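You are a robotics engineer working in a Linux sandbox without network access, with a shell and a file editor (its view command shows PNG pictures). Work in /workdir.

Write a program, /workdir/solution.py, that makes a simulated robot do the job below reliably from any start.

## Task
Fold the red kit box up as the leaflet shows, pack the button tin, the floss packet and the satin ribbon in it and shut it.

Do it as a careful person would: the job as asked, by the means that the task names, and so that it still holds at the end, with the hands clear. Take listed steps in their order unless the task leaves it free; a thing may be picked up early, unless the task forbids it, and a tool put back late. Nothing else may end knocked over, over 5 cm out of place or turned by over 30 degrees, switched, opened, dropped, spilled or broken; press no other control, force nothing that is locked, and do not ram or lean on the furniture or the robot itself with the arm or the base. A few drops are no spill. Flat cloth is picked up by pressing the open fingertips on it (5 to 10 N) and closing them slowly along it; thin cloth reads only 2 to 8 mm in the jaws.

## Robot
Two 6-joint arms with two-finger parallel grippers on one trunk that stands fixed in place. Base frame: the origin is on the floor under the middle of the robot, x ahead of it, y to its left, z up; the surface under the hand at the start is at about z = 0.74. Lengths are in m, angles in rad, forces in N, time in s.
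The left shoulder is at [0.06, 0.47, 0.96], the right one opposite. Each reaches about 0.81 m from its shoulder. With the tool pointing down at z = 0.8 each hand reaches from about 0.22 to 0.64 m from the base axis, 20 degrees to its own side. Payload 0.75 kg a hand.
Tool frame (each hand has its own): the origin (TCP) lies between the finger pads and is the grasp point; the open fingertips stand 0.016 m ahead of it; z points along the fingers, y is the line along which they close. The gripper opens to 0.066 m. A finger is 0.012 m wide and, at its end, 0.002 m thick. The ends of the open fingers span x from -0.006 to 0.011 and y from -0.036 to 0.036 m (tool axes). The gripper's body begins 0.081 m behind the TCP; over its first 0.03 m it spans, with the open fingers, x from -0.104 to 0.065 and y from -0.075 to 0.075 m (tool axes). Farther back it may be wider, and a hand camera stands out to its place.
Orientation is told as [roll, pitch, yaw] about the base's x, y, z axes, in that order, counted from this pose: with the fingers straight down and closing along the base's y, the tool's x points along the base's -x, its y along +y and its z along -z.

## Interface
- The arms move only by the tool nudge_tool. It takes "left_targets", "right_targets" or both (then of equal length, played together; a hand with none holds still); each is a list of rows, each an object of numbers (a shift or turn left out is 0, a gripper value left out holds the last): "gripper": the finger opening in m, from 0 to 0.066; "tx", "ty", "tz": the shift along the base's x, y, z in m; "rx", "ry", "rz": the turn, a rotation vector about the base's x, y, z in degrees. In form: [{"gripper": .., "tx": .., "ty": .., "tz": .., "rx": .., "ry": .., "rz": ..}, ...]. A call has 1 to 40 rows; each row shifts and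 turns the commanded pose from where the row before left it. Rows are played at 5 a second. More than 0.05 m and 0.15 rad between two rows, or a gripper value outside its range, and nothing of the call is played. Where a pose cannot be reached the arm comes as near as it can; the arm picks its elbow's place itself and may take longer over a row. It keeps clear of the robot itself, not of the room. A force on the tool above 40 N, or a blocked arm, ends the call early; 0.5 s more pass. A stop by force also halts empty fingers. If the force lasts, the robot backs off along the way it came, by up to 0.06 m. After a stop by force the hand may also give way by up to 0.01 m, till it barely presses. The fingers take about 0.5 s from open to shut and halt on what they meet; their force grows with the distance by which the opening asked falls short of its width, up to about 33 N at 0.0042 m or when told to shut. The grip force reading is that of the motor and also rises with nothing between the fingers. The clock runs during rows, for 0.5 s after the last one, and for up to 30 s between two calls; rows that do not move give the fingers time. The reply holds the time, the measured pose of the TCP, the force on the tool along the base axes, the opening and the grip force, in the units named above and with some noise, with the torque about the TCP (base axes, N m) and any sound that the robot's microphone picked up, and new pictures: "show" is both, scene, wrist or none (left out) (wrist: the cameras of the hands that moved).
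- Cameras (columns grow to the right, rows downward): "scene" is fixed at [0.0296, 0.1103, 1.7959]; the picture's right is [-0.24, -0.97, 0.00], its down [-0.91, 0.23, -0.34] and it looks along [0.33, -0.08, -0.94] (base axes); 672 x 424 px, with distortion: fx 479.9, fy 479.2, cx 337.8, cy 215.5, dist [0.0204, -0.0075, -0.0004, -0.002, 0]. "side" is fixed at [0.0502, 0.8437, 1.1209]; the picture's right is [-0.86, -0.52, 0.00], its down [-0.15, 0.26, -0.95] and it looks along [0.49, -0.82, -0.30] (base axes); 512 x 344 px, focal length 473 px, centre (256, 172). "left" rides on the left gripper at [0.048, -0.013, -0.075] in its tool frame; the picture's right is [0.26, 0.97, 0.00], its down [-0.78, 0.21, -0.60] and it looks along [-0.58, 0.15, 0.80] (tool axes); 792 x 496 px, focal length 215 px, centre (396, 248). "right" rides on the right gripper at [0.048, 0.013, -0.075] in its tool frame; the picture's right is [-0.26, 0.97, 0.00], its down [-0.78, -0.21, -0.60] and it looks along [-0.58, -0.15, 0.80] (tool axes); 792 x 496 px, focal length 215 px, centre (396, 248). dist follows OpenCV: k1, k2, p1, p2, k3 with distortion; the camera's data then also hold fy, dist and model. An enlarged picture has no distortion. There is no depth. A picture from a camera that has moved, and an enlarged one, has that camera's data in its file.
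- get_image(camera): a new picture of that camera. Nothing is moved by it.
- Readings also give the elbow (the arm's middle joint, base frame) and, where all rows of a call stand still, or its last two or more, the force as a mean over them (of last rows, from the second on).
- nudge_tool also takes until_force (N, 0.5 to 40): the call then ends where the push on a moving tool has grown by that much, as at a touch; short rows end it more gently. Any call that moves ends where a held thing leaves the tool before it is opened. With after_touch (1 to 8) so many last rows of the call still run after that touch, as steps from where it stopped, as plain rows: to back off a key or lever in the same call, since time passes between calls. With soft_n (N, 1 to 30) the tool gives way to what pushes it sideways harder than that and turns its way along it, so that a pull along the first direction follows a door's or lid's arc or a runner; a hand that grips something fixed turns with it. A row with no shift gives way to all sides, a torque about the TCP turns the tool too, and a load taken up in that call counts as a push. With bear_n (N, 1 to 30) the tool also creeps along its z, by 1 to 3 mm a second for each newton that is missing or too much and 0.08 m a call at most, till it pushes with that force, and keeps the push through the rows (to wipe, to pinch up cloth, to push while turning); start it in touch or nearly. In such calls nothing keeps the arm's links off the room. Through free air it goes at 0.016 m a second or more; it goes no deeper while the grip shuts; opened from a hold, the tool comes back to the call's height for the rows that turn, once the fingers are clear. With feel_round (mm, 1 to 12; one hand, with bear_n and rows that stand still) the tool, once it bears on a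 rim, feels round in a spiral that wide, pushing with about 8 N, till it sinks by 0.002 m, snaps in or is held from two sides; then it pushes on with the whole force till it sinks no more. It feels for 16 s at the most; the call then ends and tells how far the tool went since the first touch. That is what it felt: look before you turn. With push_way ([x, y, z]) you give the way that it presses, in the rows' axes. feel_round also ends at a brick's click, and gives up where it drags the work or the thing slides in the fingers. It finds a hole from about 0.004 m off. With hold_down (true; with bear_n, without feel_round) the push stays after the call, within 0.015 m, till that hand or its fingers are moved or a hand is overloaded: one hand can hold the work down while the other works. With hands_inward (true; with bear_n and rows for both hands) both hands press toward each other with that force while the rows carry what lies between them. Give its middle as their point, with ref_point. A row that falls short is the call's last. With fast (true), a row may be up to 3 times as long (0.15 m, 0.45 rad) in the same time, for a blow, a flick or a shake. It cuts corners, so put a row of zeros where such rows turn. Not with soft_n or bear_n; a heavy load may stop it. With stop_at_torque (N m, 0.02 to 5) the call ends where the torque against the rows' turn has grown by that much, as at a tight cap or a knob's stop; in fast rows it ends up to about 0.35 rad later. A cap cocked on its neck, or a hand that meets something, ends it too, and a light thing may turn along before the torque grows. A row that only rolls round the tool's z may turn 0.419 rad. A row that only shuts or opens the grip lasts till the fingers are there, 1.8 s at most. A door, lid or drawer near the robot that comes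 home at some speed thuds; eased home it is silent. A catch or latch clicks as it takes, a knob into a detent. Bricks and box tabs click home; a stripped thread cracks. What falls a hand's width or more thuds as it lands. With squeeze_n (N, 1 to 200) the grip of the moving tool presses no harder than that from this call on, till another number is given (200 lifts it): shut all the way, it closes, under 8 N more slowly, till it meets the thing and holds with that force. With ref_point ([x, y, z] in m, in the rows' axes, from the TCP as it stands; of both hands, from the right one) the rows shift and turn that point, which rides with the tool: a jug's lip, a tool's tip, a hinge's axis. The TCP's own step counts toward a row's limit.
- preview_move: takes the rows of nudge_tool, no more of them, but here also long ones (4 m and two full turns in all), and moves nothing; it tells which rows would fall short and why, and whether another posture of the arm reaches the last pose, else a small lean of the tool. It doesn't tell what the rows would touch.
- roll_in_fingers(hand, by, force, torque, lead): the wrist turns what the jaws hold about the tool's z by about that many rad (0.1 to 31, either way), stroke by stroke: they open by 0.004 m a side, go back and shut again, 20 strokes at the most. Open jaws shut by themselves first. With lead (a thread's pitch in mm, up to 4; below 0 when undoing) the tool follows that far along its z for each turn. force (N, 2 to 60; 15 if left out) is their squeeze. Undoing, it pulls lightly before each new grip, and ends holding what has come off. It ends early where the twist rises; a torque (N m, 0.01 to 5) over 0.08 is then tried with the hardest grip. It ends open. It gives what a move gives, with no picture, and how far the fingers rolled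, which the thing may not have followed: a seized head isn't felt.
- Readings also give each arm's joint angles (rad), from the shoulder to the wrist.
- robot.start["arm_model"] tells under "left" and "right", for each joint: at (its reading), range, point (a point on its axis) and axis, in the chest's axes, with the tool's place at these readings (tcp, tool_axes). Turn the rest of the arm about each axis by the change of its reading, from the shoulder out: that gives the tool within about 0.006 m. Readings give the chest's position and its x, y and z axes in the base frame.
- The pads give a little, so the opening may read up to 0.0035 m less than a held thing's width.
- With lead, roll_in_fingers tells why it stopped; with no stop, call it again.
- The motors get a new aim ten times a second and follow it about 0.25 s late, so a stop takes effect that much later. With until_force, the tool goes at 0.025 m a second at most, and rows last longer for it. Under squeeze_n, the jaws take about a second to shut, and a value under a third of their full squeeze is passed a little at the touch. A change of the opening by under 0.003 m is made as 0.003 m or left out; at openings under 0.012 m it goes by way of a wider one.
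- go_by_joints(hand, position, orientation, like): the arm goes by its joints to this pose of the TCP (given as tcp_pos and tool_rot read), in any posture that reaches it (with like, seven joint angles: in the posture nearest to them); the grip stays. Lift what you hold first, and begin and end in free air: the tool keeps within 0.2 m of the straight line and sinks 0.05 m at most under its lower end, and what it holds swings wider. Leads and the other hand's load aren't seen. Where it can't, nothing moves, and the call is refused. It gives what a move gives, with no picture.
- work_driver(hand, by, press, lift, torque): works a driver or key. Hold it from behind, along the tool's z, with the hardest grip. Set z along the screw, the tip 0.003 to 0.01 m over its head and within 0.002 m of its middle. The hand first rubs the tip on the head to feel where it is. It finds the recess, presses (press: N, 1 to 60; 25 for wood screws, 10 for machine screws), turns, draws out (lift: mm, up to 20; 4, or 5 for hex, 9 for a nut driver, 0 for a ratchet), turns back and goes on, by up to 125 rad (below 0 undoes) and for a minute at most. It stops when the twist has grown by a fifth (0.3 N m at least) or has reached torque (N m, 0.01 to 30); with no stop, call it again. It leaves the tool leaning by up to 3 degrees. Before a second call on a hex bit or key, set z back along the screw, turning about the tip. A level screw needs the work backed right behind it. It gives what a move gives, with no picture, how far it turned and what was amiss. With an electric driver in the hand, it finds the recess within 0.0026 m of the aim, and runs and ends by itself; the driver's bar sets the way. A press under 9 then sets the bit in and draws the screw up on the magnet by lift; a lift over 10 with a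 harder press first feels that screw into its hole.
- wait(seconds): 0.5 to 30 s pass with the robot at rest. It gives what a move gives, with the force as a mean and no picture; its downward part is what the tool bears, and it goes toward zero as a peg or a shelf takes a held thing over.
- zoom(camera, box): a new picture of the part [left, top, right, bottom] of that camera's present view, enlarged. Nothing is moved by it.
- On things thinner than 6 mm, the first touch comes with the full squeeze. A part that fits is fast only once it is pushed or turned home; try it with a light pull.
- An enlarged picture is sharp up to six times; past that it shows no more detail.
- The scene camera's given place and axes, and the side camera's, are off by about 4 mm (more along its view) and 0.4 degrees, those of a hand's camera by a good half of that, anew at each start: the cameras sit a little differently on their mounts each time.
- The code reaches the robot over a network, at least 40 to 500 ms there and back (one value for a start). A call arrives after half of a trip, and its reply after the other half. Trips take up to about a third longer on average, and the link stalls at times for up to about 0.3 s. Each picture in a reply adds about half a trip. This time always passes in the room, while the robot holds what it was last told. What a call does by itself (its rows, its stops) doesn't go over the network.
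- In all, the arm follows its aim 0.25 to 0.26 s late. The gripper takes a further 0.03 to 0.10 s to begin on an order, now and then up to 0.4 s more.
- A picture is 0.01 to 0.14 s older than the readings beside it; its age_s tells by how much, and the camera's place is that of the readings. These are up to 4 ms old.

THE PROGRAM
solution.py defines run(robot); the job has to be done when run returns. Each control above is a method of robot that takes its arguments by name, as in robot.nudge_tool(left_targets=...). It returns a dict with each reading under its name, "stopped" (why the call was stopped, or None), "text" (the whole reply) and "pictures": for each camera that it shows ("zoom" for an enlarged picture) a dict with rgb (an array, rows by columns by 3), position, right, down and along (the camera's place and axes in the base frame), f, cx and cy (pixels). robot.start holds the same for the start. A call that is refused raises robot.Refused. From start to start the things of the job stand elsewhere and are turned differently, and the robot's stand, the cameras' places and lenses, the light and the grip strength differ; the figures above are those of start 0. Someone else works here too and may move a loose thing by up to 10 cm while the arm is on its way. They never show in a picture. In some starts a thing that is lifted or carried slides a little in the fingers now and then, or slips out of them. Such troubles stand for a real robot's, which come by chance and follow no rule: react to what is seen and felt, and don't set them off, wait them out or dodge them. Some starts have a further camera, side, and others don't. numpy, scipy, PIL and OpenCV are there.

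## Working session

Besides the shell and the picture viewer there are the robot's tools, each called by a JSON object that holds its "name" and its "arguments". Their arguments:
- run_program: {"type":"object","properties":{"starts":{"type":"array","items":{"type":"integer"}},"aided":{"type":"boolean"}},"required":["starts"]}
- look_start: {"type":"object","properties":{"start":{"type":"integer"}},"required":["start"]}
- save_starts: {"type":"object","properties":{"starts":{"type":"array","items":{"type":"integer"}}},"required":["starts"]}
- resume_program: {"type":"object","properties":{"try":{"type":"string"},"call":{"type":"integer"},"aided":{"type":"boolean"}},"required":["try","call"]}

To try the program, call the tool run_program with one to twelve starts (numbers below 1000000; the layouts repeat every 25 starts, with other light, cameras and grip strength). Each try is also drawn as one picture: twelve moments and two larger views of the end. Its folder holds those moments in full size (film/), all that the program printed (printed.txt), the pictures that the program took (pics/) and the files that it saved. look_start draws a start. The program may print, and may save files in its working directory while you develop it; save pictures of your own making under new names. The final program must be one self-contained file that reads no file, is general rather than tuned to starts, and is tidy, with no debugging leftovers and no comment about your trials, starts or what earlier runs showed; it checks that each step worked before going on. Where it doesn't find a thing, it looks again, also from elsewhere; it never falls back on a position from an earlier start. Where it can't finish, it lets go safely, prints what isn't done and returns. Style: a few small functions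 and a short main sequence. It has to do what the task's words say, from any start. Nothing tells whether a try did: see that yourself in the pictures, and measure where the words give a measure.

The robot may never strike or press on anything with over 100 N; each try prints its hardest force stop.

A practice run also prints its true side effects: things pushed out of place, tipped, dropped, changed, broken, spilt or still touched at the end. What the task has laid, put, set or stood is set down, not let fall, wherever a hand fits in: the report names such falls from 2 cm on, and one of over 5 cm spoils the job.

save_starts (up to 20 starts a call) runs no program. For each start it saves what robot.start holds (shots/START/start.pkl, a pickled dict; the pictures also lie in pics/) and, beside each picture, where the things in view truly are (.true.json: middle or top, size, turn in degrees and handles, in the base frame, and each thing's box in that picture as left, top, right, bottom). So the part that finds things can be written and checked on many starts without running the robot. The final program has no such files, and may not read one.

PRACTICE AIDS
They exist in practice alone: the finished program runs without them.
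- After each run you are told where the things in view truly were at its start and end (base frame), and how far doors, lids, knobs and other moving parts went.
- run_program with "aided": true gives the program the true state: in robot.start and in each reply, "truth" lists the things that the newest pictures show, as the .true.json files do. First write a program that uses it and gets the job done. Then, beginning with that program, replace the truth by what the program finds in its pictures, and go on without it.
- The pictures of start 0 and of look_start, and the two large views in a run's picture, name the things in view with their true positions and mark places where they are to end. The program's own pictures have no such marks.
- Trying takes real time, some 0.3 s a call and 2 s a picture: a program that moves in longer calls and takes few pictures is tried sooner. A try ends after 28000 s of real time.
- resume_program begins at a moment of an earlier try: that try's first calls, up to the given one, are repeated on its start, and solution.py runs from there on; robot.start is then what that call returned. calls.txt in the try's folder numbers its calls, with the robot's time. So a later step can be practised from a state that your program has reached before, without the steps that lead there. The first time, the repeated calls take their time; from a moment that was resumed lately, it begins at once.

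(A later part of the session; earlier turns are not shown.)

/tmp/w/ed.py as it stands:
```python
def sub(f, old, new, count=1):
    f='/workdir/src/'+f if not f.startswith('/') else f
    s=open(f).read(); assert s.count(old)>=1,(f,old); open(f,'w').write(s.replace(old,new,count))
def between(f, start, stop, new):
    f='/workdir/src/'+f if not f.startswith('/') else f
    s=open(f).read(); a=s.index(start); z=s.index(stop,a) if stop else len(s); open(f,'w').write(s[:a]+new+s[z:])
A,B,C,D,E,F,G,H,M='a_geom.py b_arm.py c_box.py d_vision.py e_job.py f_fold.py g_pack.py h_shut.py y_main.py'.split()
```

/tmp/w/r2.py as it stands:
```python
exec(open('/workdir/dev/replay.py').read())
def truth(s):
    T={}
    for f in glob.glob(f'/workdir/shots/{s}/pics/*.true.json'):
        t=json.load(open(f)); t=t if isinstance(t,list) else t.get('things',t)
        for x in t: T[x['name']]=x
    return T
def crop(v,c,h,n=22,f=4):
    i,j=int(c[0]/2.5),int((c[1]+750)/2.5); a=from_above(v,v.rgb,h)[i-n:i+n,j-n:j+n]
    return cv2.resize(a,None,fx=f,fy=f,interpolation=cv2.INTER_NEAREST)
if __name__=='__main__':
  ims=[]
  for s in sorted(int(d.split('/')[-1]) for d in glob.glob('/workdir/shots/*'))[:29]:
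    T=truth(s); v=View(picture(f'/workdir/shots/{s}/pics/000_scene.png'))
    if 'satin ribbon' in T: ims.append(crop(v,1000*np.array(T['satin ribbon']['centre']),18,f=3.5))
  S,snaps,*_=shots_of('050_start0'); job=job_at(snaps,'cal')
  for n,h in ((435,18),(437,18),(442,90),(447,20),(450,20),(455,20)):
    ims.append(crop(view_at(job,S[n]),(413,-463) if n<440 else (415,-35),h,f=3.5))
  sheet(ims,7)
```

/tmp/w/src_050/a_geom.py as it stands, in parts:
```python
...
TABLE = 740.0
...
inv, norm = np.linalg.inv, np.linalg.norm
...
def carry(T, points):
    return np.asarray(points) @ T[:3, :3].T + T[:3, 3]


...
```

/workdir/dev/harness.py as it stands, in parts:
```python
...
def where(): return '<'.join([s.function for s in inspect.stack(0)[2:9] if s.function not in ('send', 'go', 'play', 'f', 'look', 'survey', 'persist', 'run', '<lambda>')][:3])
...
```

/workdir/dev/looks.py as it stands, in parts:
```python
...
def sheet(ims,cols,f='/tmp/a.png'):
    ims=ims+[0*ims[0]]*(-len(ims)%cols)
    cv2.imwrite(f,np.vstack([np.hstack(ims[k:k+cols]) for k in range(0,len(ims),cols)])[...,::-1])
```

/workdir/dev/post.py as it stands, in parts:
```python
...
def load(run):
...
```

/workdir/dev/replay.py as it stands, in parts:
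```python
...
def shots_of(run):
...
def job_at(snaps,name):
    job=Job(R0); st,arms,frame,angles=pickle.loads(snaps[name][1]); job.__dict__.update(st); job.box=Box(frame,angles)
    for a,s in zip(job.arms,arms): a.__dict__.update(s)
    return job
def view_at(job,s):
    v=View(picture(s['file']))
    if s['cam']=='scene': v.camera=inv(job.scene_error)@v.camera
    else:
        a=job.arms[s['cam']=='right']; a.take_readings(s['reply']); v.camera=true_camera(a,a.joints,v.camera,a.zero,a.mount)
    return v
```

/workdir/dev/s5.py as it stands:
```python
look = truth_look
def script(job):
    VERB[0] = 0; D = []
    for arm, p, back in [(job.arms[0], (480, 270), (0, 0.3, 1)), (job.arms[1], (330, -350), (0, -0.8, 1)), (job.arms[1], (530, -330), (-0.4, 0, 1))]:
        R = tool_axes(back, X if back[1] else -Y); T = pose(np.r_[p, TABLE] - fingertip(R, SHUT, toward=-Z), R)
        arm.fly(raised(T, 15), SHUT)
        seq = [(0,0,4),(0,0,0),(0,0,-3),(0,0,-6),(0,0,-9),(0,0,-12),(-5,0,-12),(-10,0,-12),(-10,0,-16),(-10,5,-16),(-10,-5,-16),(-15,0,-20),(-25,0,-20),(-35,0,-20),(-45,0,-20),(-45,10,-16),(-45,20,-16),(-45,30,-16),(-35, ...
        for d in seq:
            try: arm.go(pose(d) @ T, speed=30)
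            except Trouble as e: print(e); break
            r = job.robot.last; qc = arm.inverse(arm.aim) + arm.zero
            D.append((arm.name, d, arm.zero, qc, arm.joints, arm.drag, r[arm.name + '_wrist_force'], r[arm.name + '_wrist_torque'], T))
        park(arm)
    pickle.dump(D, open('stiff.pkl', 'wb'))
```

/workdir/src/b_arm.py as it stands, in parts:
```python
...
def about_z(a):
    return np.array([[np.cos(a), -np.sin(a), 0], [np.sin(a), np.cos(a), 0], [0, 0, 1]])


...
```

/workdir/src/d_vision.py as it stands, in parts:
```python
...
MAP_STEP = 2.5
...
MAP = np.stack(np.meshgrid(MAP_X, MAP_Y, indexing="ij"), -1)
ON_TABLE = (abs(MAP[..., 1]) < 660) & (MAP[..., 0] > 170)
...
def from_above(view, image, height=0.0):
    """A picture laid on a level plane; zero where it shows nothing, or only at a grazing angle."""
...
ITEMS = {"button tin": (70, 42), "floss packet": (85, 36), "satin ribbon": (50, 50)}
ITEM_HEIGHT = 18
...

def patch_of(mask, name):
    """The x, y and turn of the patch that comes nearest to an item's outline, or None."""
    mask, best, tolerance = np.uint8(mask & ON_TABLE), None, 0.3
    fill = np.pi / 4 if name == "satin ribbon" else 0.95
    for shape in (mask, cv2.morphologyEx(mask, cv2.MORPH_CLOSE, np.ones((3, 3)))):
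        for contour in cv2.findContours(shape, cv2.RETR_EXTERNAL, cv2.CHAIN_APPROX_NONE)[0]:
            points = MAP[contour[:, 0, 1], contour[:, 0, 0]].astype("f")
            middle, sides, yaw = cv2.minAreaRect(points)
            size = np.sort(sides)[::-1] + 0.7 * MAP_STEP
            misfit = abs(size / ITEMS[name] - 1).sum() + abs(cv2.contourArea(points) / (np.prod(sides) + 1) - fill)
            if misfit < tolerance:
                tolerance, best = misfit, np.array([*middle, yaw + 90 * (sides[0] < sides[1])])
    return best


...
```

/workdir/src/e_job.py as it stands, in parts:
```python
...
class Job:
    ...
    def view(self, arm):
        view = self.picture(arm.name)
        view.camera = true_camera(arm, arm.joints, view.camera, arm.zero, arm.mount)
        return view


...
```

```bash
cd /workdir && cat dev/b.py dev/p.sh dev/check.py /tmp/w/s5.py /tmp/w/flt.py; ls runs | tail -30; nproc
```

```text
"""b.py NNN [full]: brief log of a run, one line per step"""
import sys,glob,re
for d in sorted(glob.glob(f'/workdir/runs/{sys.argv[1]}*')):
    print('#####',d.split('/')[-1]); cur=[]; last=None; out=[]
    for l in open(d+'/printed.txt'):
        l=re.sub(r'\(the readings are.*','',l.strip())
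        if not l or 'was stopped' in l or 'were stopped' in l: continue
        if l.startswith('=='):
            out.append(l[3:].split(' t=')[0].replace(' #','#')+': '+' '.join(cur)); cur=[]; last=None; continue
        m=re.match(r'#\d+ [FL] \([-\d,.]+\)\s*(a=\S+)?$',l)
        if m: continue
        m=re.match(r'#\d+ [FL] (\w+) (-?\d+/-?\d+)\s*(a=0\.[56]\d|a=0.70)?$',l)
        if m and len(sys.argv)<3:
            if m[2] not in ('0/0','-0/0') or last==m[1]: cur.append(m[2])
            last=m[1]; continue
        m=re.match(r'#\d+ (tin|packet|ribbon) \[[^]]*\]\s+\w+$',l)
        if m and len(sys.argv)<3: cur.append('.'); continue
        m=re.match(r'#\d+ (tin|packet|ribbon) \[[^]]*\]\s+(err \[([^]]*)\])?\s*(true.*tilt [0-5] )?\s*\w+$',l)
        if m and len(sys.argv)<3 and (not m[3] or max(abs(float(x)) for x in m[3].split())<7.5): cur.append('.'); continue
        m=re.match(r'#(\d+) (tin|packet|ribbon) None.*tilt (\d+) (\w+)$',l)
        if m and len(sys.argv)<3:
            if sum('none' in c for c in cur)<4: cur.append(f'#{m[1]}:{m[2]}-none-{m[4]}'+(f'-tilt{m[3]}' if int(m[3])>5 else ''))
            continue
        if 'click, click' in l: cur.append('clicks'); continue
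        if l.startswith('cal ('): cur.append(re.sub(r'np.float64|G .*','',l[4:])); continue
        m=re.match(r'#\d+ [FL] (\w+) (-?\d+/-?\d+) \(.*ERR \[([^]]*)\]',l)
        if m and len(sys.argv)<3: cur.append(m[2]+f'(e{max(abs(float(x)) for x in m[3].split()):.0f})'); continue
        cur.append('{'+re.sub(r'\s+',' ',l)[:130]+'}')
    print(' | '.join(out+[' '.join(cur)])[:1500])
#!/bin/bash
# p.sh NNN [width]: printed output of a run
for d in /workdir/runs/$1_*; do echo "== $(basename $d)"; grep -v '^ *$' $d/printed.txt | grep -v '^    \|^  File\|was stopped\|were stopped' | sed 's/(the readings are.*//' | cut -c1-${2:-230}; done
"""offline kinematic + clearance check: python3 check.py side script"""
import sys,glob,pickle,inspect
from scipy.spatial import cKDTree
for f in sorted(glob.glob('/workdir/src/[a-y]_*.py')): exec(compile(open(f).read(),f,'exec'))
np.set_printoptions(precision=2, suppress=True, linewidth=200)
def boxpts(x,y,z,st=7):
    g=[np.linspace(a,b,2+int(abs(b-a)/st)) for a,b in (x,y,z)]; P=np.stack(np.meshgrid(*g),-1).reshape(-1,3)
    m=np.zeros(len(P),bool)
    for k,(a,b) in enumerate((x,y,z)): m|=(P[:,k]==a)|(P[:,k]==b)
    return P[m]
def finger(w,s):
    P=[]
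    for d in np.r_[0:30:3,30:92:6]:
        k=min(d,65); P.append(boxpts((-3.5-.404*k,7.5+.25*k),(w/2-.35+.105*min(d,50),w/2+1.15+.445*min(d,58)),(16-d,16-d),5)*[1,s,1])
    return np.concatenate(P)
def body(side): return np.concatenate([boxpts((-18,18),(-75,75),(-100,-75)),boxpts((36,62),(-13*side-12,-13*side+12),(-88,-62)),boxpts((-115,-60),(-25,25),(-140,-85)),boxpts((-60,-18),(-20,20),(-110,-90)),boxpts((-25,25),(-40,40),(-225,-100),10)])
BODY={s:body(s) for s in (1,-1)}; FING={}
def cloud(arm,q,w):
    T=arm.forward(q); w=round(w)
    if w not in FING: FING[w]=np.r_[finger(w,1),finger(w,-1)]
    wr=T[:3,3]-T[:3,2]*200; F=about_z(q[0])@about_y(q[1]+q[2])
    fore=boxpts((-25,25),(-35,35),(-300,0),14)@F.T+wr
    return carry(T,FING[w]),np.r_[carry(T,BODY[arm.side]),fore]
def panelpts(box):
    r,c=np.nonzero(BLANK[::8,::8]>=0); n=BLANK[::8,::8][r,c]; P=np.c_[c*4-400,r*4-400,0*r]; F=panel_frames(box)[n]
    return np.einsum('nij,nj->ni',F[:,:3,:3],P)+F[:,:3,3],n
NAMES=list(PANELS); CLOCK=[0]
_rows=Arm.rows
_step=Arm.step
def rows(self,path,speeds,seconds=0):
    self.log=getattr(self,'log',[])+list(path[::3])+[path[-1]]; return _rows(self,path,speeds,seconds)
def step(self,q):
    if inspect.stack(0)[1].function not in ('<genexpr>','bear'): self.log=getattr(self,'log',[])+[q]
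    return _step(self,q)
Arm.step=step
def play(plans,**o):
    for a,r in plans.items(): send(a,r)
def send(self,rows,**o):
    CLOCK[0]+=len(rows)*.2+.9; self.joints=self.planned
    w0=self.opening
    for r in rows:
        if 'gripper' in r: self.opening=max(1000*r['gripper'],HELD[0] if len(rows)==2 else 0)
    log=getattr(self,'log',[]); self.log=[]
    if not log or QUIET[0]: return
    other=[a for a in JOB.arms if a is not self][0]; tree=cKDTree(np.concatenate(cloud(other,other.planned,other.opening)))
    bp,bn=panelpts(JOB.box); up=bp[:,2]>TABLE+5; bp,bn=np.r_[bp[up],[[0,0,0]]],np.r_[bn[up],0]; bt=cKDTree(bp)
    m=dict(table=999,hand=999,leaf=999,slab=999); hitb=(999,''); hitf=(999,'')
    for k,q in enumerate(log):
        f,b=cloud(self,q,self.opening if k>len(log)/4 else w0); a=np.r_[f,b]
        m['table']=min(m['table'],b[:,2].min()-TABLE); m['hand']=min(m['hand'],tree.query(a[::2],distance_upper_bound=120)[0].min())
        l=a[(a[:,2]<TABLE+270)&(a[:,1]>-200)&(a[:,1]<450)]
        if len(l): m['leaf']=min(m['leaf'],(605+0.36*(l[:,2]-TABLE)-l[:,0]).min())
        m['slab']=min(m['slab'],np.hypot(np.maximum(a[:,0]-175,0),np.maximum(a[:,2]-835,0)).min())
        d,i=bt.query(b,distance_upper_bound=60); j=d.argmin()
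        if d[j]<hitb[0]: hitb=(d[j],NAMES[bn[i[j]]])
        d,i=bt.query(f,distance_upper_bound=60); j=d.argmin()
        if d[j]<hitf[0]: hitf=(d[j],NAMES[bn[i[j]]])
    Q=np.array(log); st=[s.function for s in inspect.stack()[1:5] if s.function not in ('<module>','main','play')]
    print(f"{'<'.join(st)[:38]:38s} {'F' if self is JOB.front else 'L'} n{len(rows):2d} q2<{Q[:,1].max():.2f} q4 {abs(Q[:,3]).max():.1f} q5 {Q[:,4].min():.2f}..{Q[:,4].max():.2f} q6 {abs(Q[:,5]).max():.1f} |",' '.join(f'{k} {v:.0f}' for k,v in m.items() if v<60),'|',*(f'{t} {h[1]} {h[0]:.0f}' for t,h in (('body',hitb),('fing',hitf)) if h[0]<25))
Arm.rows=rows; Arm.send=send; QUIET=[False]; HELD=[1.0]
class R:
    start=pickle.load(open('/workdir/shots/0/start.pkl','rb'))
    def wait(seconds): CLOCK[0]+=seconds
JOB=job=Job(R); SIDE=int(sys.argv[1]); job.box=Box(lying_at(440,40*SIDE,0,SIDE))
def look(*a,**k): pass
exec(open(sys.argv[2]).read()); print('clock',round(CLOCK[0]))
# offline walk through the whole sequence with perfect looks
REST={'near side':86,'far side':86,'near front ear':75,'far front ear':75,'inner':78,'near back ear':95,'far back ear':95,'near wing':92,'far wing':92,'flap':66,'front':47}
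class V: pass
job.view=lambda arm: V; job.scene=lambda: V
job.items={'button tin':np.array([358,318,24.]),'floss packet':np.array([500,450,-29.]),'satin ribbon':np.array([573,-221,0.])}
TRUE=job.items
def find_item(v,name,h=None): return job.items[name].copy() if h is None else None
def bare_table(v): return (abs(MAP[...,1])<520)&(MAP[...,0]>250)
_sd=set_down
def set_down(job,arm,name,place,floor): job.items[name]=np.array(place,float); _sd(job,arm,name,place,floor)
_g=grasp
def grasp(job,arm,name):
    HELD[0]=ITEMS[name][1]; r=_g(job,arm,name); HELD[0]=1; return r
n=[0]
def lid_gap(job):
    stand_by(job,job.front,170); n[0]+=1; return [140,40,6,0][n[0]-1]
job.arms[0].clicks=2
QUIET[0]=True; DX,DY=map(float,sys.argv[3:5])
for a in job.arms: park(a)
QUIET[0]=False
for title,place,step in STEPS[1:]:
    print('==',title)
    if place:
        QUIET[0]=True; bring(job,place[0]+DX,place[1]+DY); QUIET[0]=False
    try: step(job)
    except Trouble as e: print("FAIL",e)
let_go(job)
import sys,re
for l in open(sys.argv[1]):
    l=l.rstrip()
    if l.startswith('=='): print(l); continue
    p=l.split('|')
    if len(p)<3: print(l); continue
    m=dict(re.findall(r'(\w+) (-?\d+)',p[1])); b=re.search(r'body .*? (\d+)',p[2])
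    if int(m.get('hand',99))<28 or int(m.get('table',99))<26 or int(m.get('leaf',99))<12 or int(m.get('slab',99))<15 or (b and int(b.group(1))<12) or (l.startswith('fly') and re.search(r'fing .* [0-6]$',p[2])): print(l[:44],'|',p[1],'|',p[2])
039_start7
040_start0
041_start0
042_start0
043_start0
044_start0
045_start0
046_start0
047_start0
048_start0
050_start0
050_start8
051_start0
051_start3
051_start6
051_start8
052_start0
052_start1
052_start10
052_start11
052_start2
052_start3
052_start5
052_start6
053_start0
053_start1
053_start10
054_start0
054_start1
054_start11
2
```

```bash
cd /workdir && cat /tmp/w/r3.py; cat > /tmp/w/r4.py <<'E'
__name__='x'
exec(open('/workdir/dev/replay.py').read())
exec(open('/tmp/w/r2.py').read().split("if __name__")[0].split('\n',1)[1])
ims=[]
for run,ns in (('052_start10',(402,357)),('052_start3',(353,454)),('052_start5',(352,)),('052_start11',(465,))):
    S,snaps,*_=shots_of(run); job=job_at(snaps,'cal')
    for n in ns:
        v=view_at(job,S[n]); ims.append(cv2.resize(v.rgb,None,fx=.6,fy=.6))
        print(run,n,[(t['name'],np.round(1000*np.array(t['centre']))) for t in S[n]['truth'] if t['name'] in ITEMS])
sheet(ims,3)
E
python3 /tmp/w/r4.py
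```

```text
__name__='x'; exec(open('/tmp/w/r2.py').read())
def ring_mean(image, inner, outer):
    radius = norm(MAP[:27, :27] - MAP[13, 13], axis=-1)
    ring = np.float32((inner <= radius) & (radius <= outer))
    return cv2.filter2D(image, -1, ring / ring.sum())
def score(v,h):
    red,green,blue=np.moveaxis(from_above(v,v.log,h),-1,0)
    w=blue-0.7*green
    c,l,r=(ring_mean(w,*x) for x in ((0,4),(9,19),(22.3,24.6)))
    sd=np.sqrt(np.maximum(ring_mean(w*w,9,19)-l*l,0))
    s=np.minimum(c-l,2*(r-l))/(sd+0.03)
    ok=(ring_mean(green-blue,9,19)>0.05)&(ring_mean(red-green,9,19)<0.7)&(abs(MAP[...,1])<660)&(MAP[...,0]>170)&(ring_mean(np.float32(red==0),0,25)<0.01)
    return s*ok
def rep(tag,v,h,c):
    s=score(v,h); d=norm(MAP-c[:2],axis=-1); a=np.where(d<30,s,0); b=np.where(d>45,s,0)
    i=np.unravel_index(a.argmax(),a.shape); j=np.unravel_index(b.argmax(),b.shape)
    print(tag,f'{a.max():.1f}/{d[i]:.0f} false {b.max():.1f}',MAP[j] if b.max()>1 else '',end=' | ')
for s in sorted(int(d.split('/')[-1]) for d in glob.glob('/workdir/shots/*')):
    T=truth(s); c=1000*np.array(T['satin ribbon']['centre']) if 'satin ribbon' in T else np.zeros(3)
    for cam in ('scene','left','right'): rep(f'{s}{cam[0]}',View(picture(f'/workdir/shots/{s}/pics/000_{cam}.png')),18,c)
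    print()
S,snaps,*_=shots_of('050_start0'); job=job_at(snaps,'cal')
for n,h in ((435,18),(437,18),(442,90),(447,20),(450,20),(455,20),(468,20),(405,18),(420,18)):
    rep(n,view_at(job,S[n]),h,np.array((413,-463) if n<440 else (415,-35)))
052_start10 402 [('button tin', array([434.,  41., 751.])), ('floss packet', array([580., 326., 749.])), ('satin ribbon', array([ 436., -429.,  749.]))]
052_start10 357 [('button tin', array([686., 218., 749.])), ('floss packet', array([600., 321., 749.])), ('satin ribbon', array([ 436., -429.,  749.]))]
052_start3 353 [('button tin', array([509., 351., 749.])), ('floss packet', array([718., 427., 749.])), ('satin ribbon', array([ 444., -429.,  749.]))]
052_start3 454 [('button tin', array([425.,  37., 751.])), ('floss packet', array([366.,  30., 751.])), ('satin ribbon', array([ 444., -429.,  749.]))]
052_start5 352 [('button tin', array([431.,  22., 751.])), ('floss packet', array([470., 531., 749.])), ('satin ribbon', array([ 449., -400.,  749.]))]
052_start11 465 [('button tin', array([417.,  29., 751.])), ('floss packet', array([361.,  16., 751.])), ('satin ribbon', array([409., -50., 751.]))]
```

View /tmp/a.png

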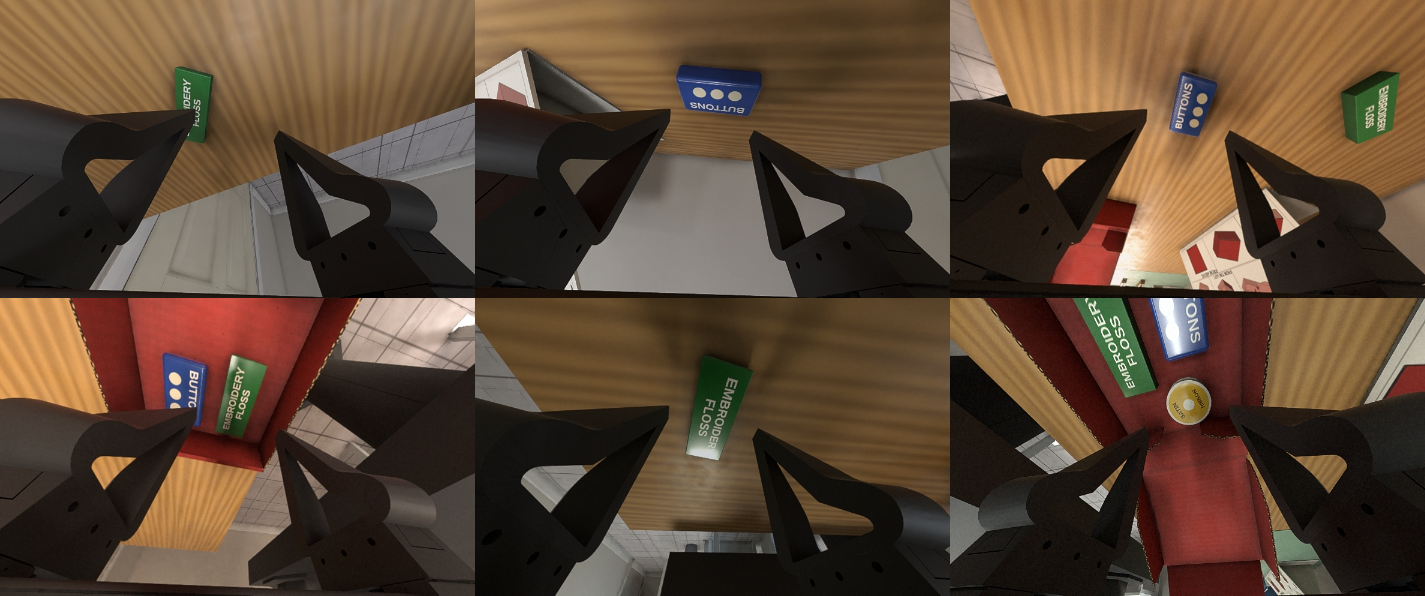

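```bash
cd /workdir && cp -r src /tmp/w/src_054 && cat > /tmp/w/e1.py <<'E'
exec(open('/tmp/w/ed.py').read())
between(D,'def patch_of(',None,'''def mean_under(image, mask):
    return cv2.filter2D(image, -1, np.float32(mask / mask.sum()))


def ring_mean(image, inner=9, outer=19):
    radius = norm(MAP[:23, :23] - MAP[11, 11], axis=-1)
    return mean_under(image, (inner <= radius) & (radius <= outer))


def oblong(name, yaw, margin):
    places = (MAP[:51, :51] - MAP[25, 25]) @ about_z(np.radians(yaw))[:2, :2]
    return np.clip(0.5 + np.min(np.array(ITEMS[name]) / 2 + margin - abs(places), axis=-1) / MAP_STEP, 0, 1)


def find_oblong(view, name, height, colour):
    """Find an item by its colour and size. Its print, glare and the fingers count neither for nor against."""
    warm = view.log[..., 0] - view.log[..., 2] > 0.45
    votes = np.float32(np.where(colour, 1, -1 * warm))
    votes = np.minimum(from_above(view, votes, height), from_above(view, votes, height - ITEM_HEIGHT)) * ON_TABLE
    coloured, yaws = np.maximum(votes, 0), np.arange(0, 180, 6)
    scores = np.array([mean_under(votes, oblong(name, yaw, 0))
                       - mean_under(coloured, oblong(name, yaw, 14) - oblong(name, yaw, 6)) for yaw in yaws])
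    if scores.max() < 0.3:
        return None
    turns, rows, columns = good = np.nonzero(scores > scores.max() - 0.05)
    weights = scores[good] - scores.max() + 0.05
    yaw = np.angle(weights @ np.exp(2j * np.radians(yaws[turns])), deg=True) / 2
    return np.r_[weights @ MAP[rows, columns] / weights.sum(), yaw]


def find_spool(view, height, expected):
    """The ribbon's spool has a yellow label with a white middle and a white rim."""
    red, green, blue = np.moveaxis(from_above(view, view.log, height), -1, 0)
    pale = blue - 0.7 * green
    label = ring_mean(pale)
    contrast = np.minimum(ring_mean(pale, 0, 4) - label, 2 * (ring_mean(pale, 22.3, 24.6) - label))
    score = contrast / (np.sqrt(abs(ring_mean(pale ** 2) - label ** 2)) + 0.03)
    score += 1.2 * (norm(MAP - expected[:2], axis=-1) < 20)
    score *= ON_TABLE & (ring_mean(green - blue) > 0.05) & (ring_mean(red - green) < 0.7)
    return np.r_[MAP.reshape(-1, 2)[score.argmax()], 0] if score.max() > 2.6 else None


def find_item(view, name, expected=np.zeros(3), height=ITEM_HEIGHT):
    """An item's x, y and turn, or None."""
    red, green, blue = np.moveaxis(view.log, -1, 0)
    if name == "button tin":
        return find_oblong(view, name, height, (blue - red > 0.25) & (blue - green > 0.18))
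    if name == "floss packet":
        return find_oblong(view, name, height, (green - red > 0.25) & (green - blue > 0.25))
    return find_spool(view, height, expected)
''')
E
python3 /tmp/w/e1.py
cat > /tmp/w/ds.py <<'E'
"""item detector on recorded pictures: ds.py run..."""
__name__='x'
exec(open('/workdir/dev/replay.py').read())
def dataset(runs,scene_every=4):
  for run in runs:
   for d in sorted(glob.glob(f'/workdir/runs/{run}*')):
    r=os.path.basename(d)
    if not os.path.exists(d+'/dev.pkl'): continue
    S,snaps,looks,calls=shots_of(r+'/' if 0 else r) if 0 else shots_exact(d)
    if 'cal' not in snaps: continue
    job=job_at(snaps,'cal'); lk={l['n'] for l in looks}; k=0
    for n,s in S.items():
        if n<=snaps['cal'][0] or not s['truth']: continue
        if s['cam']=='scene':
            k+=1
            if k%scene_every: continue
        elif n in lk: continue
        yield r,n,s,job
def shots_exact(d):
    snaps,looks,calls=pickle.load(open(d+'/dev.pkl','rb'))
    got=[(n,kw['camera'],r) for n,name,kw,r in calls if name=='get_image']
    files=sorted([f for f in glob.glob(d+'/pics/*.png') if not os.path.basename(f).startswith('000')],key=lambda f:int(os.path.basename(f).split('_')[0]))
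    files=files[len(files)-len(got):]; out={}
    for (n,cam,r),f in zip(got,files):
        out[n]=dict(cam=cam,file=f,truth=r.get('truth'),reply=[q for k,_,_,q in calls if k<=n and 'left_joint angles' in q][-1])
    return out,snaps,looks,calls
if sys.argv[0].endswith('ds.py'):
  stats={}; t0=time.time(); cnt=0
  for r,n,s,job in dataset(sys.argv[1:]):
    v=view_at(job,s); T={t['name']:t for t in s['truth']}
    for name in ITEMS:
        t=T.get(name)
        if t is None: 
            if s['cam']!='scene' and n%3: continue
            p=find_item(v,name)
            if p is not None: print('FALSE?',r,n,s['cam'],name,p)
            continue
        c=carry(job.G,1000*np.array(t['centre'])); h=1000*t['centre'][2]+9-TABLE
        dist=norm(c[:2]-v.camera[:2,3])
        if s['cam']!='scene' and dist>130: continue
        p=find_item(v,name,c,h); cnt+=1; key=(name,s['cam']=='scene','held' if h>25 else '')
        if p is None: stats.setdefault(key,[]).append((np.nan,np.nan)); print('miss',r,n,s['cam'],name,c.round(),t['tilt']); continue
        e=norm(p[:2]-c[:2]); ey=0 if 'ribbon' in name else abs((p[2]-t['yaw']+90)%180-90)
        stats.setdefault(key,[]).append((e,ey))
        if e>(9 if s['cam']=='scene' else 5) or ey>5: print('off',r,n,s['cam'],name,c.round(),round(e),round(ey))
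  for k,x in stats.items():
    x=np.array(x); print(k,len(x),'miss',np.isnan(x[:,0]).sum(),'pos',np.nanpercentile(x[:,0],[50,95,100]),'yaw',np.nanpercentile(x[:,1],[50,95,100]))
  print((time.time()-t0)/cnt)
E
timeout 560 python3 /tmp/w/ds.py 051 052 2>&1 | tail -90
```

```text
miss 052_start2 1218 right satin ribbon [ 544. -416.  765.] 90
miss 052_start2 1227 right satin ribbon [ 544. -416.  765.] 90
miss 052_start2 1231 right satin ribbon [ 544. -416.  765.] 90
miss 052_start2 1234 scene satin ribbon [ 544. -416.  765.] 90
miss 052_start2 1248 right satin ribbon [ 544. -416.  765.] 90
miss 052_start2 1257 right satin ribbon [ 544. -416.  765.] 90
miss 052_start2 1261 right satin ribbon [ 544. -416.  765.] 90
miss 052_start2 1278 right satin ribbon [ 544. -416.  765.] 90
miss 052_start2 1287 right satin ribbon [ 544. -416.  765.] 90
miss 052_start2 1291 right satin ribbon [ 544. -416.  765.] 90
miss 052_start2 1308 right satin ribbon [ 544. -416.  765.] 90
miss 052_start2 1317 right satin ribbon [ 544. -416.  765.] 90
miss 052_start2 1329 right satin ribbon [ 544. -416.  765.] 90
miss 052_start2 1346 right satin ribbon [ 544. -416.  765.] 90
miss 052_start2 1355 right satin ribbon [ 544. -416.  765.] 90
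miss 052_start2 1359 right satin ribbon [ 544. -416.  765.] 90
miss 052_start2 1362 scene satin ribbon [ 544. -416.  765.] 90
miss 052_start2 1376 right satin ribbon [ 544. -416.  765.] 90
miss 052_start2 1385 right satin ribbon [ 544. -416.  765.] 90
miss 052_start2 1389 right satin ribbon [ 544. -416.  765.] 90
miss 052_start2 1406 right satin ribbon [ 544. -416.  765.] 90
miss 052_start2 1415 right satin ribbon [ 544. -416.  765.] 90
miss 052_start2 1419 right satin ribbon [ 544. -416.  765.] 90
miss 052_start2 1436 right satin ribbon [ 544. -416.  765.] 90
miss 052_start2 1445 right satin ribbon [ 544. -416.  765.] 90
miss 052_start2 1449 right satin ribbon [ 544. -416.  765.] 90
miss 052_start2 1466 right satin ribbon [ 544. -416.  765.] 90
miss 052_start2 1475 right satin ribbon [ 544. -416.  765.] 90
miss 052_start2 1479 right satin ribbon [ 544. -416.  765.] 90
miss 052_start2 1482 scene satin ribbon [ 544. -416.  765.] 90
miss 052_start2 1496 right satin ribbon [ 544. -416.  765.] 90
miss 052_start2 1505 right satin ribbon [ 544. -416.  765.] 90
miss 052_start2 1509 right satin ribbon [ 544. -416.  765.] 90
miss 052_start2 1526 right satin ribbon [ 544. -416.  765.] 90
miss 052_start2 1535 right satin ribbon [ 544. -416.  765.] 90
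miss 052_start2 1539 right satin ribbon [ 544. -416.  765.] 90
miss 052_start2 1556 right satin ribbon [ 544. -416.  765.] 90
miss 052_start2 1565 right satin ribbon [ 544. -416.  765.] 90
miss 052_start3 220 scene satin ribbon [ 446. -431.  749.] 0
miss 052_start3 265 scene satin ribbon [ 446. -431.  749.] 0
miss 052_start3 345 left button tin [578. 331. 749.] 0
miss 052_start3 410 left button tin [428.  33. 820.] 0
off 052_start3 418 left floss packet [723. 424. 749.] 6 1
off 052_start3 420 left floss packet [723. 424. 749.] 5 1
miss 052_start3 426 left floss packet [658. 427. 749.] 0
off 052_start3 434 left floss packet [592. 430. 749.] 5 0
miss 052_start3 449 left button tin [428.  35. 751.] 0
miss 052_start3 454 left button tin [428.  35. 751.] 0
miss 052_start3 454 left floss packet [369.  28. 751.] 0
miss 052_start3 457 scene floss packet [369.  28. 751.] 0
miss 052_start3 473 right button tin [428.  35. 751.] 0
miss 052_start3 473 right floss packet [369.  28. 751.] 0
miss 052_start3 478 right button tin [428.  35. 751.] 0
miss 052_start3 478 right floss packet [369.  28. 751.] 0
miss 052_start5 69 scene button tin [322. 495. 749.] 0
miss 052_start5 69 scene satin ribbon [ 451. -400.  749.] 0
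miss 052_start5 123 scene floss packet [470. 531. 749.] 0
miss 052_start5 210 scene button tin [322. 495. 749.] 0
miss 052_start5 260 scene button tin [322. 495. 749.] 0
miss 052_start5 311 scene floss packet [470. 531. 749.] 0
miss 052_start5 311 scene satin ribbon [ 451. -400.  749.] 0
miss 052_start5 365 left button tin [432.  22. 751.] 0
miss 052_start5 370 left button tin [432.  22. 751.] 0
miss 052_start5 380 right button tin [432.  22. 751.] 0
miss 052_start5 380 right floss packet [373.  15. 751.] 0
miss 052_start5 385 right floss packet [373.  15. 751.] 0
miss 052_start6 255 scene button tin [659. 318. 749.] 0
miss 052_start6 255 scene floss packet [448. 432. 749.] 0
miss 052_start6 255 scene satin ribbon [ 470. -405.  749.] 0
miss 052_start6 313 scene button tin [659. 318. 749.] 0
miss 052_start6 313 scene floss packet [448. 432. 749.] 0
miss 052_start6 354 left floss packet [448. 432. 749.] 0
miss 052_start6 356 left floss packet [448. 432. 749.] 0
miss 052_start6 384 left button tin [433.  31. 751.] 0
miss 052_start6 389 left button tin [433.  31. 751.] 0
miss 052_start6 399 right button tin [433.  31. 751.] 0
miss 052_start6 399 right floss packet [373.  24. 751.] 0
miss 052_start6 404 right button tin [433.  31. 751.] 0
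miss 052_start6 404 right floss packet [373.  24. 751.] 0
('button tin', True, '') 83 miss 16 pos [1.4 3.5 3.5] yaw [0.5 1.6 1.7]
('floss packet', True, '') 83 miss 26 pos [2.5 4.7 6.6] yaw [0.2 1.2 2.1]
('satin ribbon', True, '') 73 miss 14 pos [2.9 5.3 5.3] yaw [0. 0. 0.]
('button tin', False, '') 86 miss 28 pos [1.3 3.1 3.6] yaw [0.5 1.2 1.8]
('satin ribbon', False, '') 50 miss 7 pos [2.3 5.4 5.4] yaw [0. 0. 0.]
('floss packet', False, '') 120 miss 31 pos [1.5 4.7 5.5] yaw [1.  1.6 1.9]
('floss packet', False, 'held') 10 miss 0 pos [1.1 2.3 2.4] yaw [0.5 2.7 3.4]
('button tin', False, 'held') 10 miss 2 pos [1.5 3.3 3.8] yaw [0.7 2.5 3.2]
('satin ribbon', False, 'held') 128 miss 118 pos [1.1 3.9 4.2] yaw [0. 0. 0.]
('satin ribbon', True, 'held') 10 miss 10 pos [nan nan nan] yaw [nan nan nan]
0.4199708022896035
```

```bash
cd /workdir && cat > /tmp/w/r5.py <<'E'
exec(open('/tmp/w/ds.py').read())
def col(view,name):
    red, green, blue = np.moveaxis(view.log, -1, 0)
    return (blue - red > 0.25) & (blue - green > 0.18) if 'tin' in name else (green - red > 0.25) & (green - blue > 0.25)
ims=[]
for run,n,name in [('052_start3',345,'tin'),('052_start3',410,'tin'),('052_start3',426,'floss'),('052_start3',449,'tin'),('052_start3',454,'floss'),('052_start3',473,'floss'),('052_start5',69,'tin'),('052_start5',123,'floss'),('052_start5',365,'tin'),('052_start5',380,'floss'),('052_start6',354,'floss'),('052_start6',356,'floss'),('052_start6',255,'floss'),('052_start6',399,'tin')]:
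    name=[k for k in ITEMS if name+' ' in k+' ' and 'satin' not in k][0]
    S,snaps,*_=shots_exact(f'/workdir/runs/{run}'); job=job_at(snaps,'cal'); s=S[n]; v=view_at(job,s); t=[t for t in s['truth'] if t['name']==name][0]
    c=carry(job.G,1000*np.array(t['centre'])); h=1000*t['centre'][2]+9-TABLE
    warm = v.log[..., 0] - v.log[..., 2] > 0.45
    votes = np.float32(np.where(col(v,name), 1, -1 * warm))
    votes = np.minimum(from_above(v, votes, h), from_above(v, votes, h - ITEM_HEIGHT))
    i,j=int(c[0]/2.5),int((c[1]+750)/2.5); N=24
    a=np.hstack([from_above(v,v.rgb,h)[i-N:i+N,j-N:j+N],np.uint8(127+127*votes[i-N:i+N,j-N:j+N,None]*np.ones(3))])
    ims.append(cv2.resize(a,None,fx=3.5,fy=3.5,interpolation=cv2.INTER_NEAREST))
sheet(ims,4)
E
python3 /tmp/w/r5.py
```

```text
(no output)
```

View /tmp/a.png

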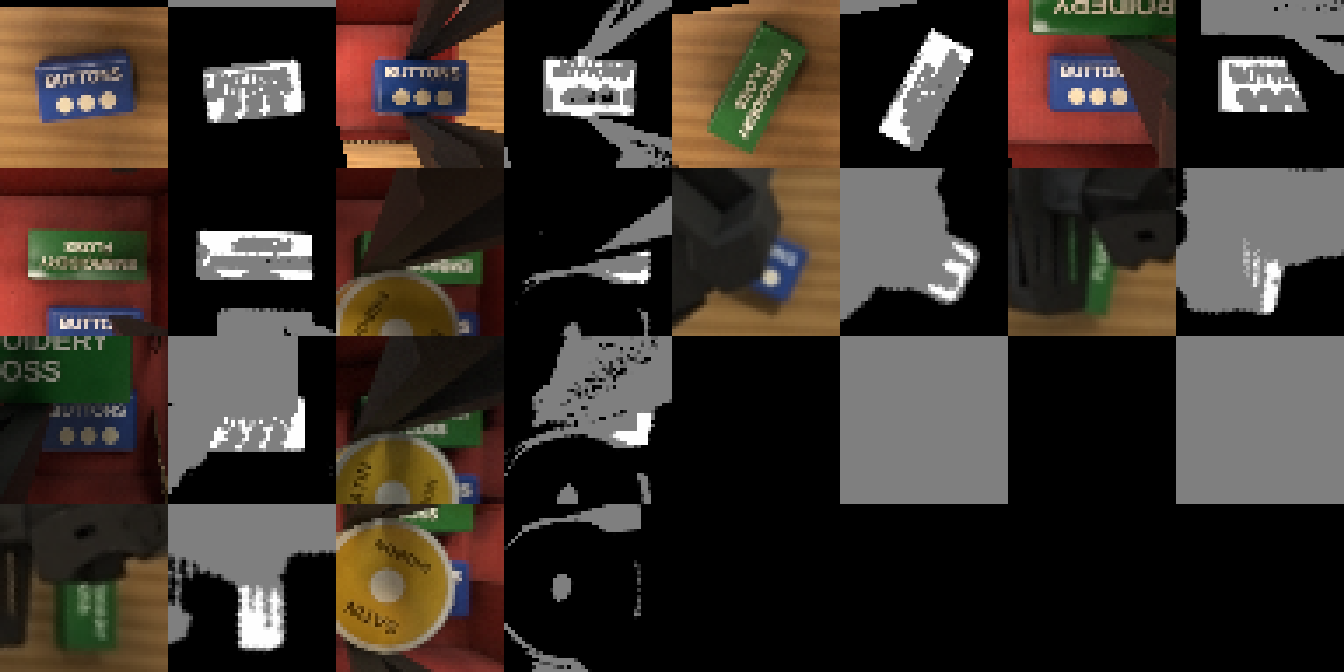

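```bash
cd /workdir && cat > /tmp/w/e1.py <<'E'
exec(open('/tmp/w/ed.py').read())
between(D,'    """Find an item by its colour and size','    coloured, yaws','''    """Find an item by its colour and size. Glare and the fingers count neither for nor against."""
    warm = (view.log[..., 0] - view.log[..., 2] > 0.45) & (view.log[..., 0] > np.log(70))
    top, bottom = (cv2.morphologyEx(from_above(view, np.float32(np.where(colour, 1, -1 * warm)), h),
                                    cv2.MORPH_CLOSE, np.ones((6, 6)), anchor=(3, 3)) for h in (height, height - ITEM_HEIGHT))
    votes = np.minimum(top, bottom) * ON_TABLE
''')
sub(D,'np.ones((6, 6)), anchor=(3, 3))','np.ones((5, 5)))')
sub(D,'scores.max() < 0.3','scores.max() < 0.5')
sub('/tmp/w/ds.py',"        c=carry(job.G,1000*np.array(t['centre']))","        if t['tilt']>20: continue\n        c=carry(job.G,1000*np.array(t['centre']))")
sub('/tmp/w/ds.py',"print('miss',r,n,s['cam'],name,c.round(),t['tilt']); continue","MISS.append((r,n,name,v,c,h)); continue")
sub('/tmp/w/ds.py',"  stats={};","  MISS=[]; stats={};")
s=open('/tmp/w/ds.py').read()+'''
  ims=[]; seen=set()
  for r,n,name,v,c,h in MISS:
    i,j=int(c[0]/2.5),int((c[1]+750)/2.5); N=22
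    a=from_above(v,v.rgb,h)[i-N:i+N,j-N:j+N]; key=(r,name,*np.round(v.camera[:3,3]/10))
    if not a.any() or key in seen: continue
    seen.add(key); a=cv2.resize(a,None,fx=2.8,fy=2.8); cv2.putText(a,f'{r[9:]}#{n}{name.split()[1][0]}',(2,12),0,.45,(255,255,255),1); ims.append(a)
  sheet(ims[:88],11)
'''
open('/tmp/w/ds.py','w').write(s)
E
python3 /tmp/w/e1.py; timeout 560 python3 /tmp/w/ds.py 051 052 2>&1 | tail -50
```

```text
off 051_start3 44 right satin ribbon [ 457. -304.  749.] 5 0
off 051_start3 152 right satin ribbon [ 457. -304.  749.] 5 0
off 051_start3 188 right satin ribbon [ 457. -304.  749.] 5 0
off 052_start1 445 left button tin [596. 364. 749.] 6 1
off 052_start1 493 right floss packet [371.  30. 751.] 5 5
off 052_start5 352 left floss packet [470. 531. 749.] 7 1
off 052_start5 365 left button tin [432.  22. 751.] 6 7
off 052_start5 385 right floss packet [373.  15. 751.] 4 12
('button tin', True, '') 83 miss 13 pos [1.5 3.5 3.5] yaw [0.7 1.7 1.8]
('floss packet', True, '') 83 miss 23 pos [2.2 5.8 8.9] yaw [0.2 1.5 2.5]
('satin ribbon', True, '') 73 miss 14 pos [2.9 5.3 5.3] yaw [0. 0. 0.]
('button tin', False, '') 86 miss 10 pos [1.7 4.6 6. ] yaw [0.7 2.4 7.3]
('satin ribbon', False, '') 50 miss 7 pos [2.3 5.4 5.4] yaw [0. 0. 0.]
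('floss packet', False, '') 120 miss 20 pos [2.4 4.4 7. ] yaw [ 1.2  3.2 11.8]
('floss packet', False, 'held') 10 miss 0 pos [1.1 1.9 2.1] yaw [1.8 3.  3.4]
('button tin', False, 'held') 10 miss 0 pos [1.1 3.3 4.3] yaw [1.2 3.1 3.3]
('satin ribbon', False, 'held') 10 miss 0 pos [1.1 3.9 4.2] yaw [0. 0. 0.]
0.4984174592154367
```

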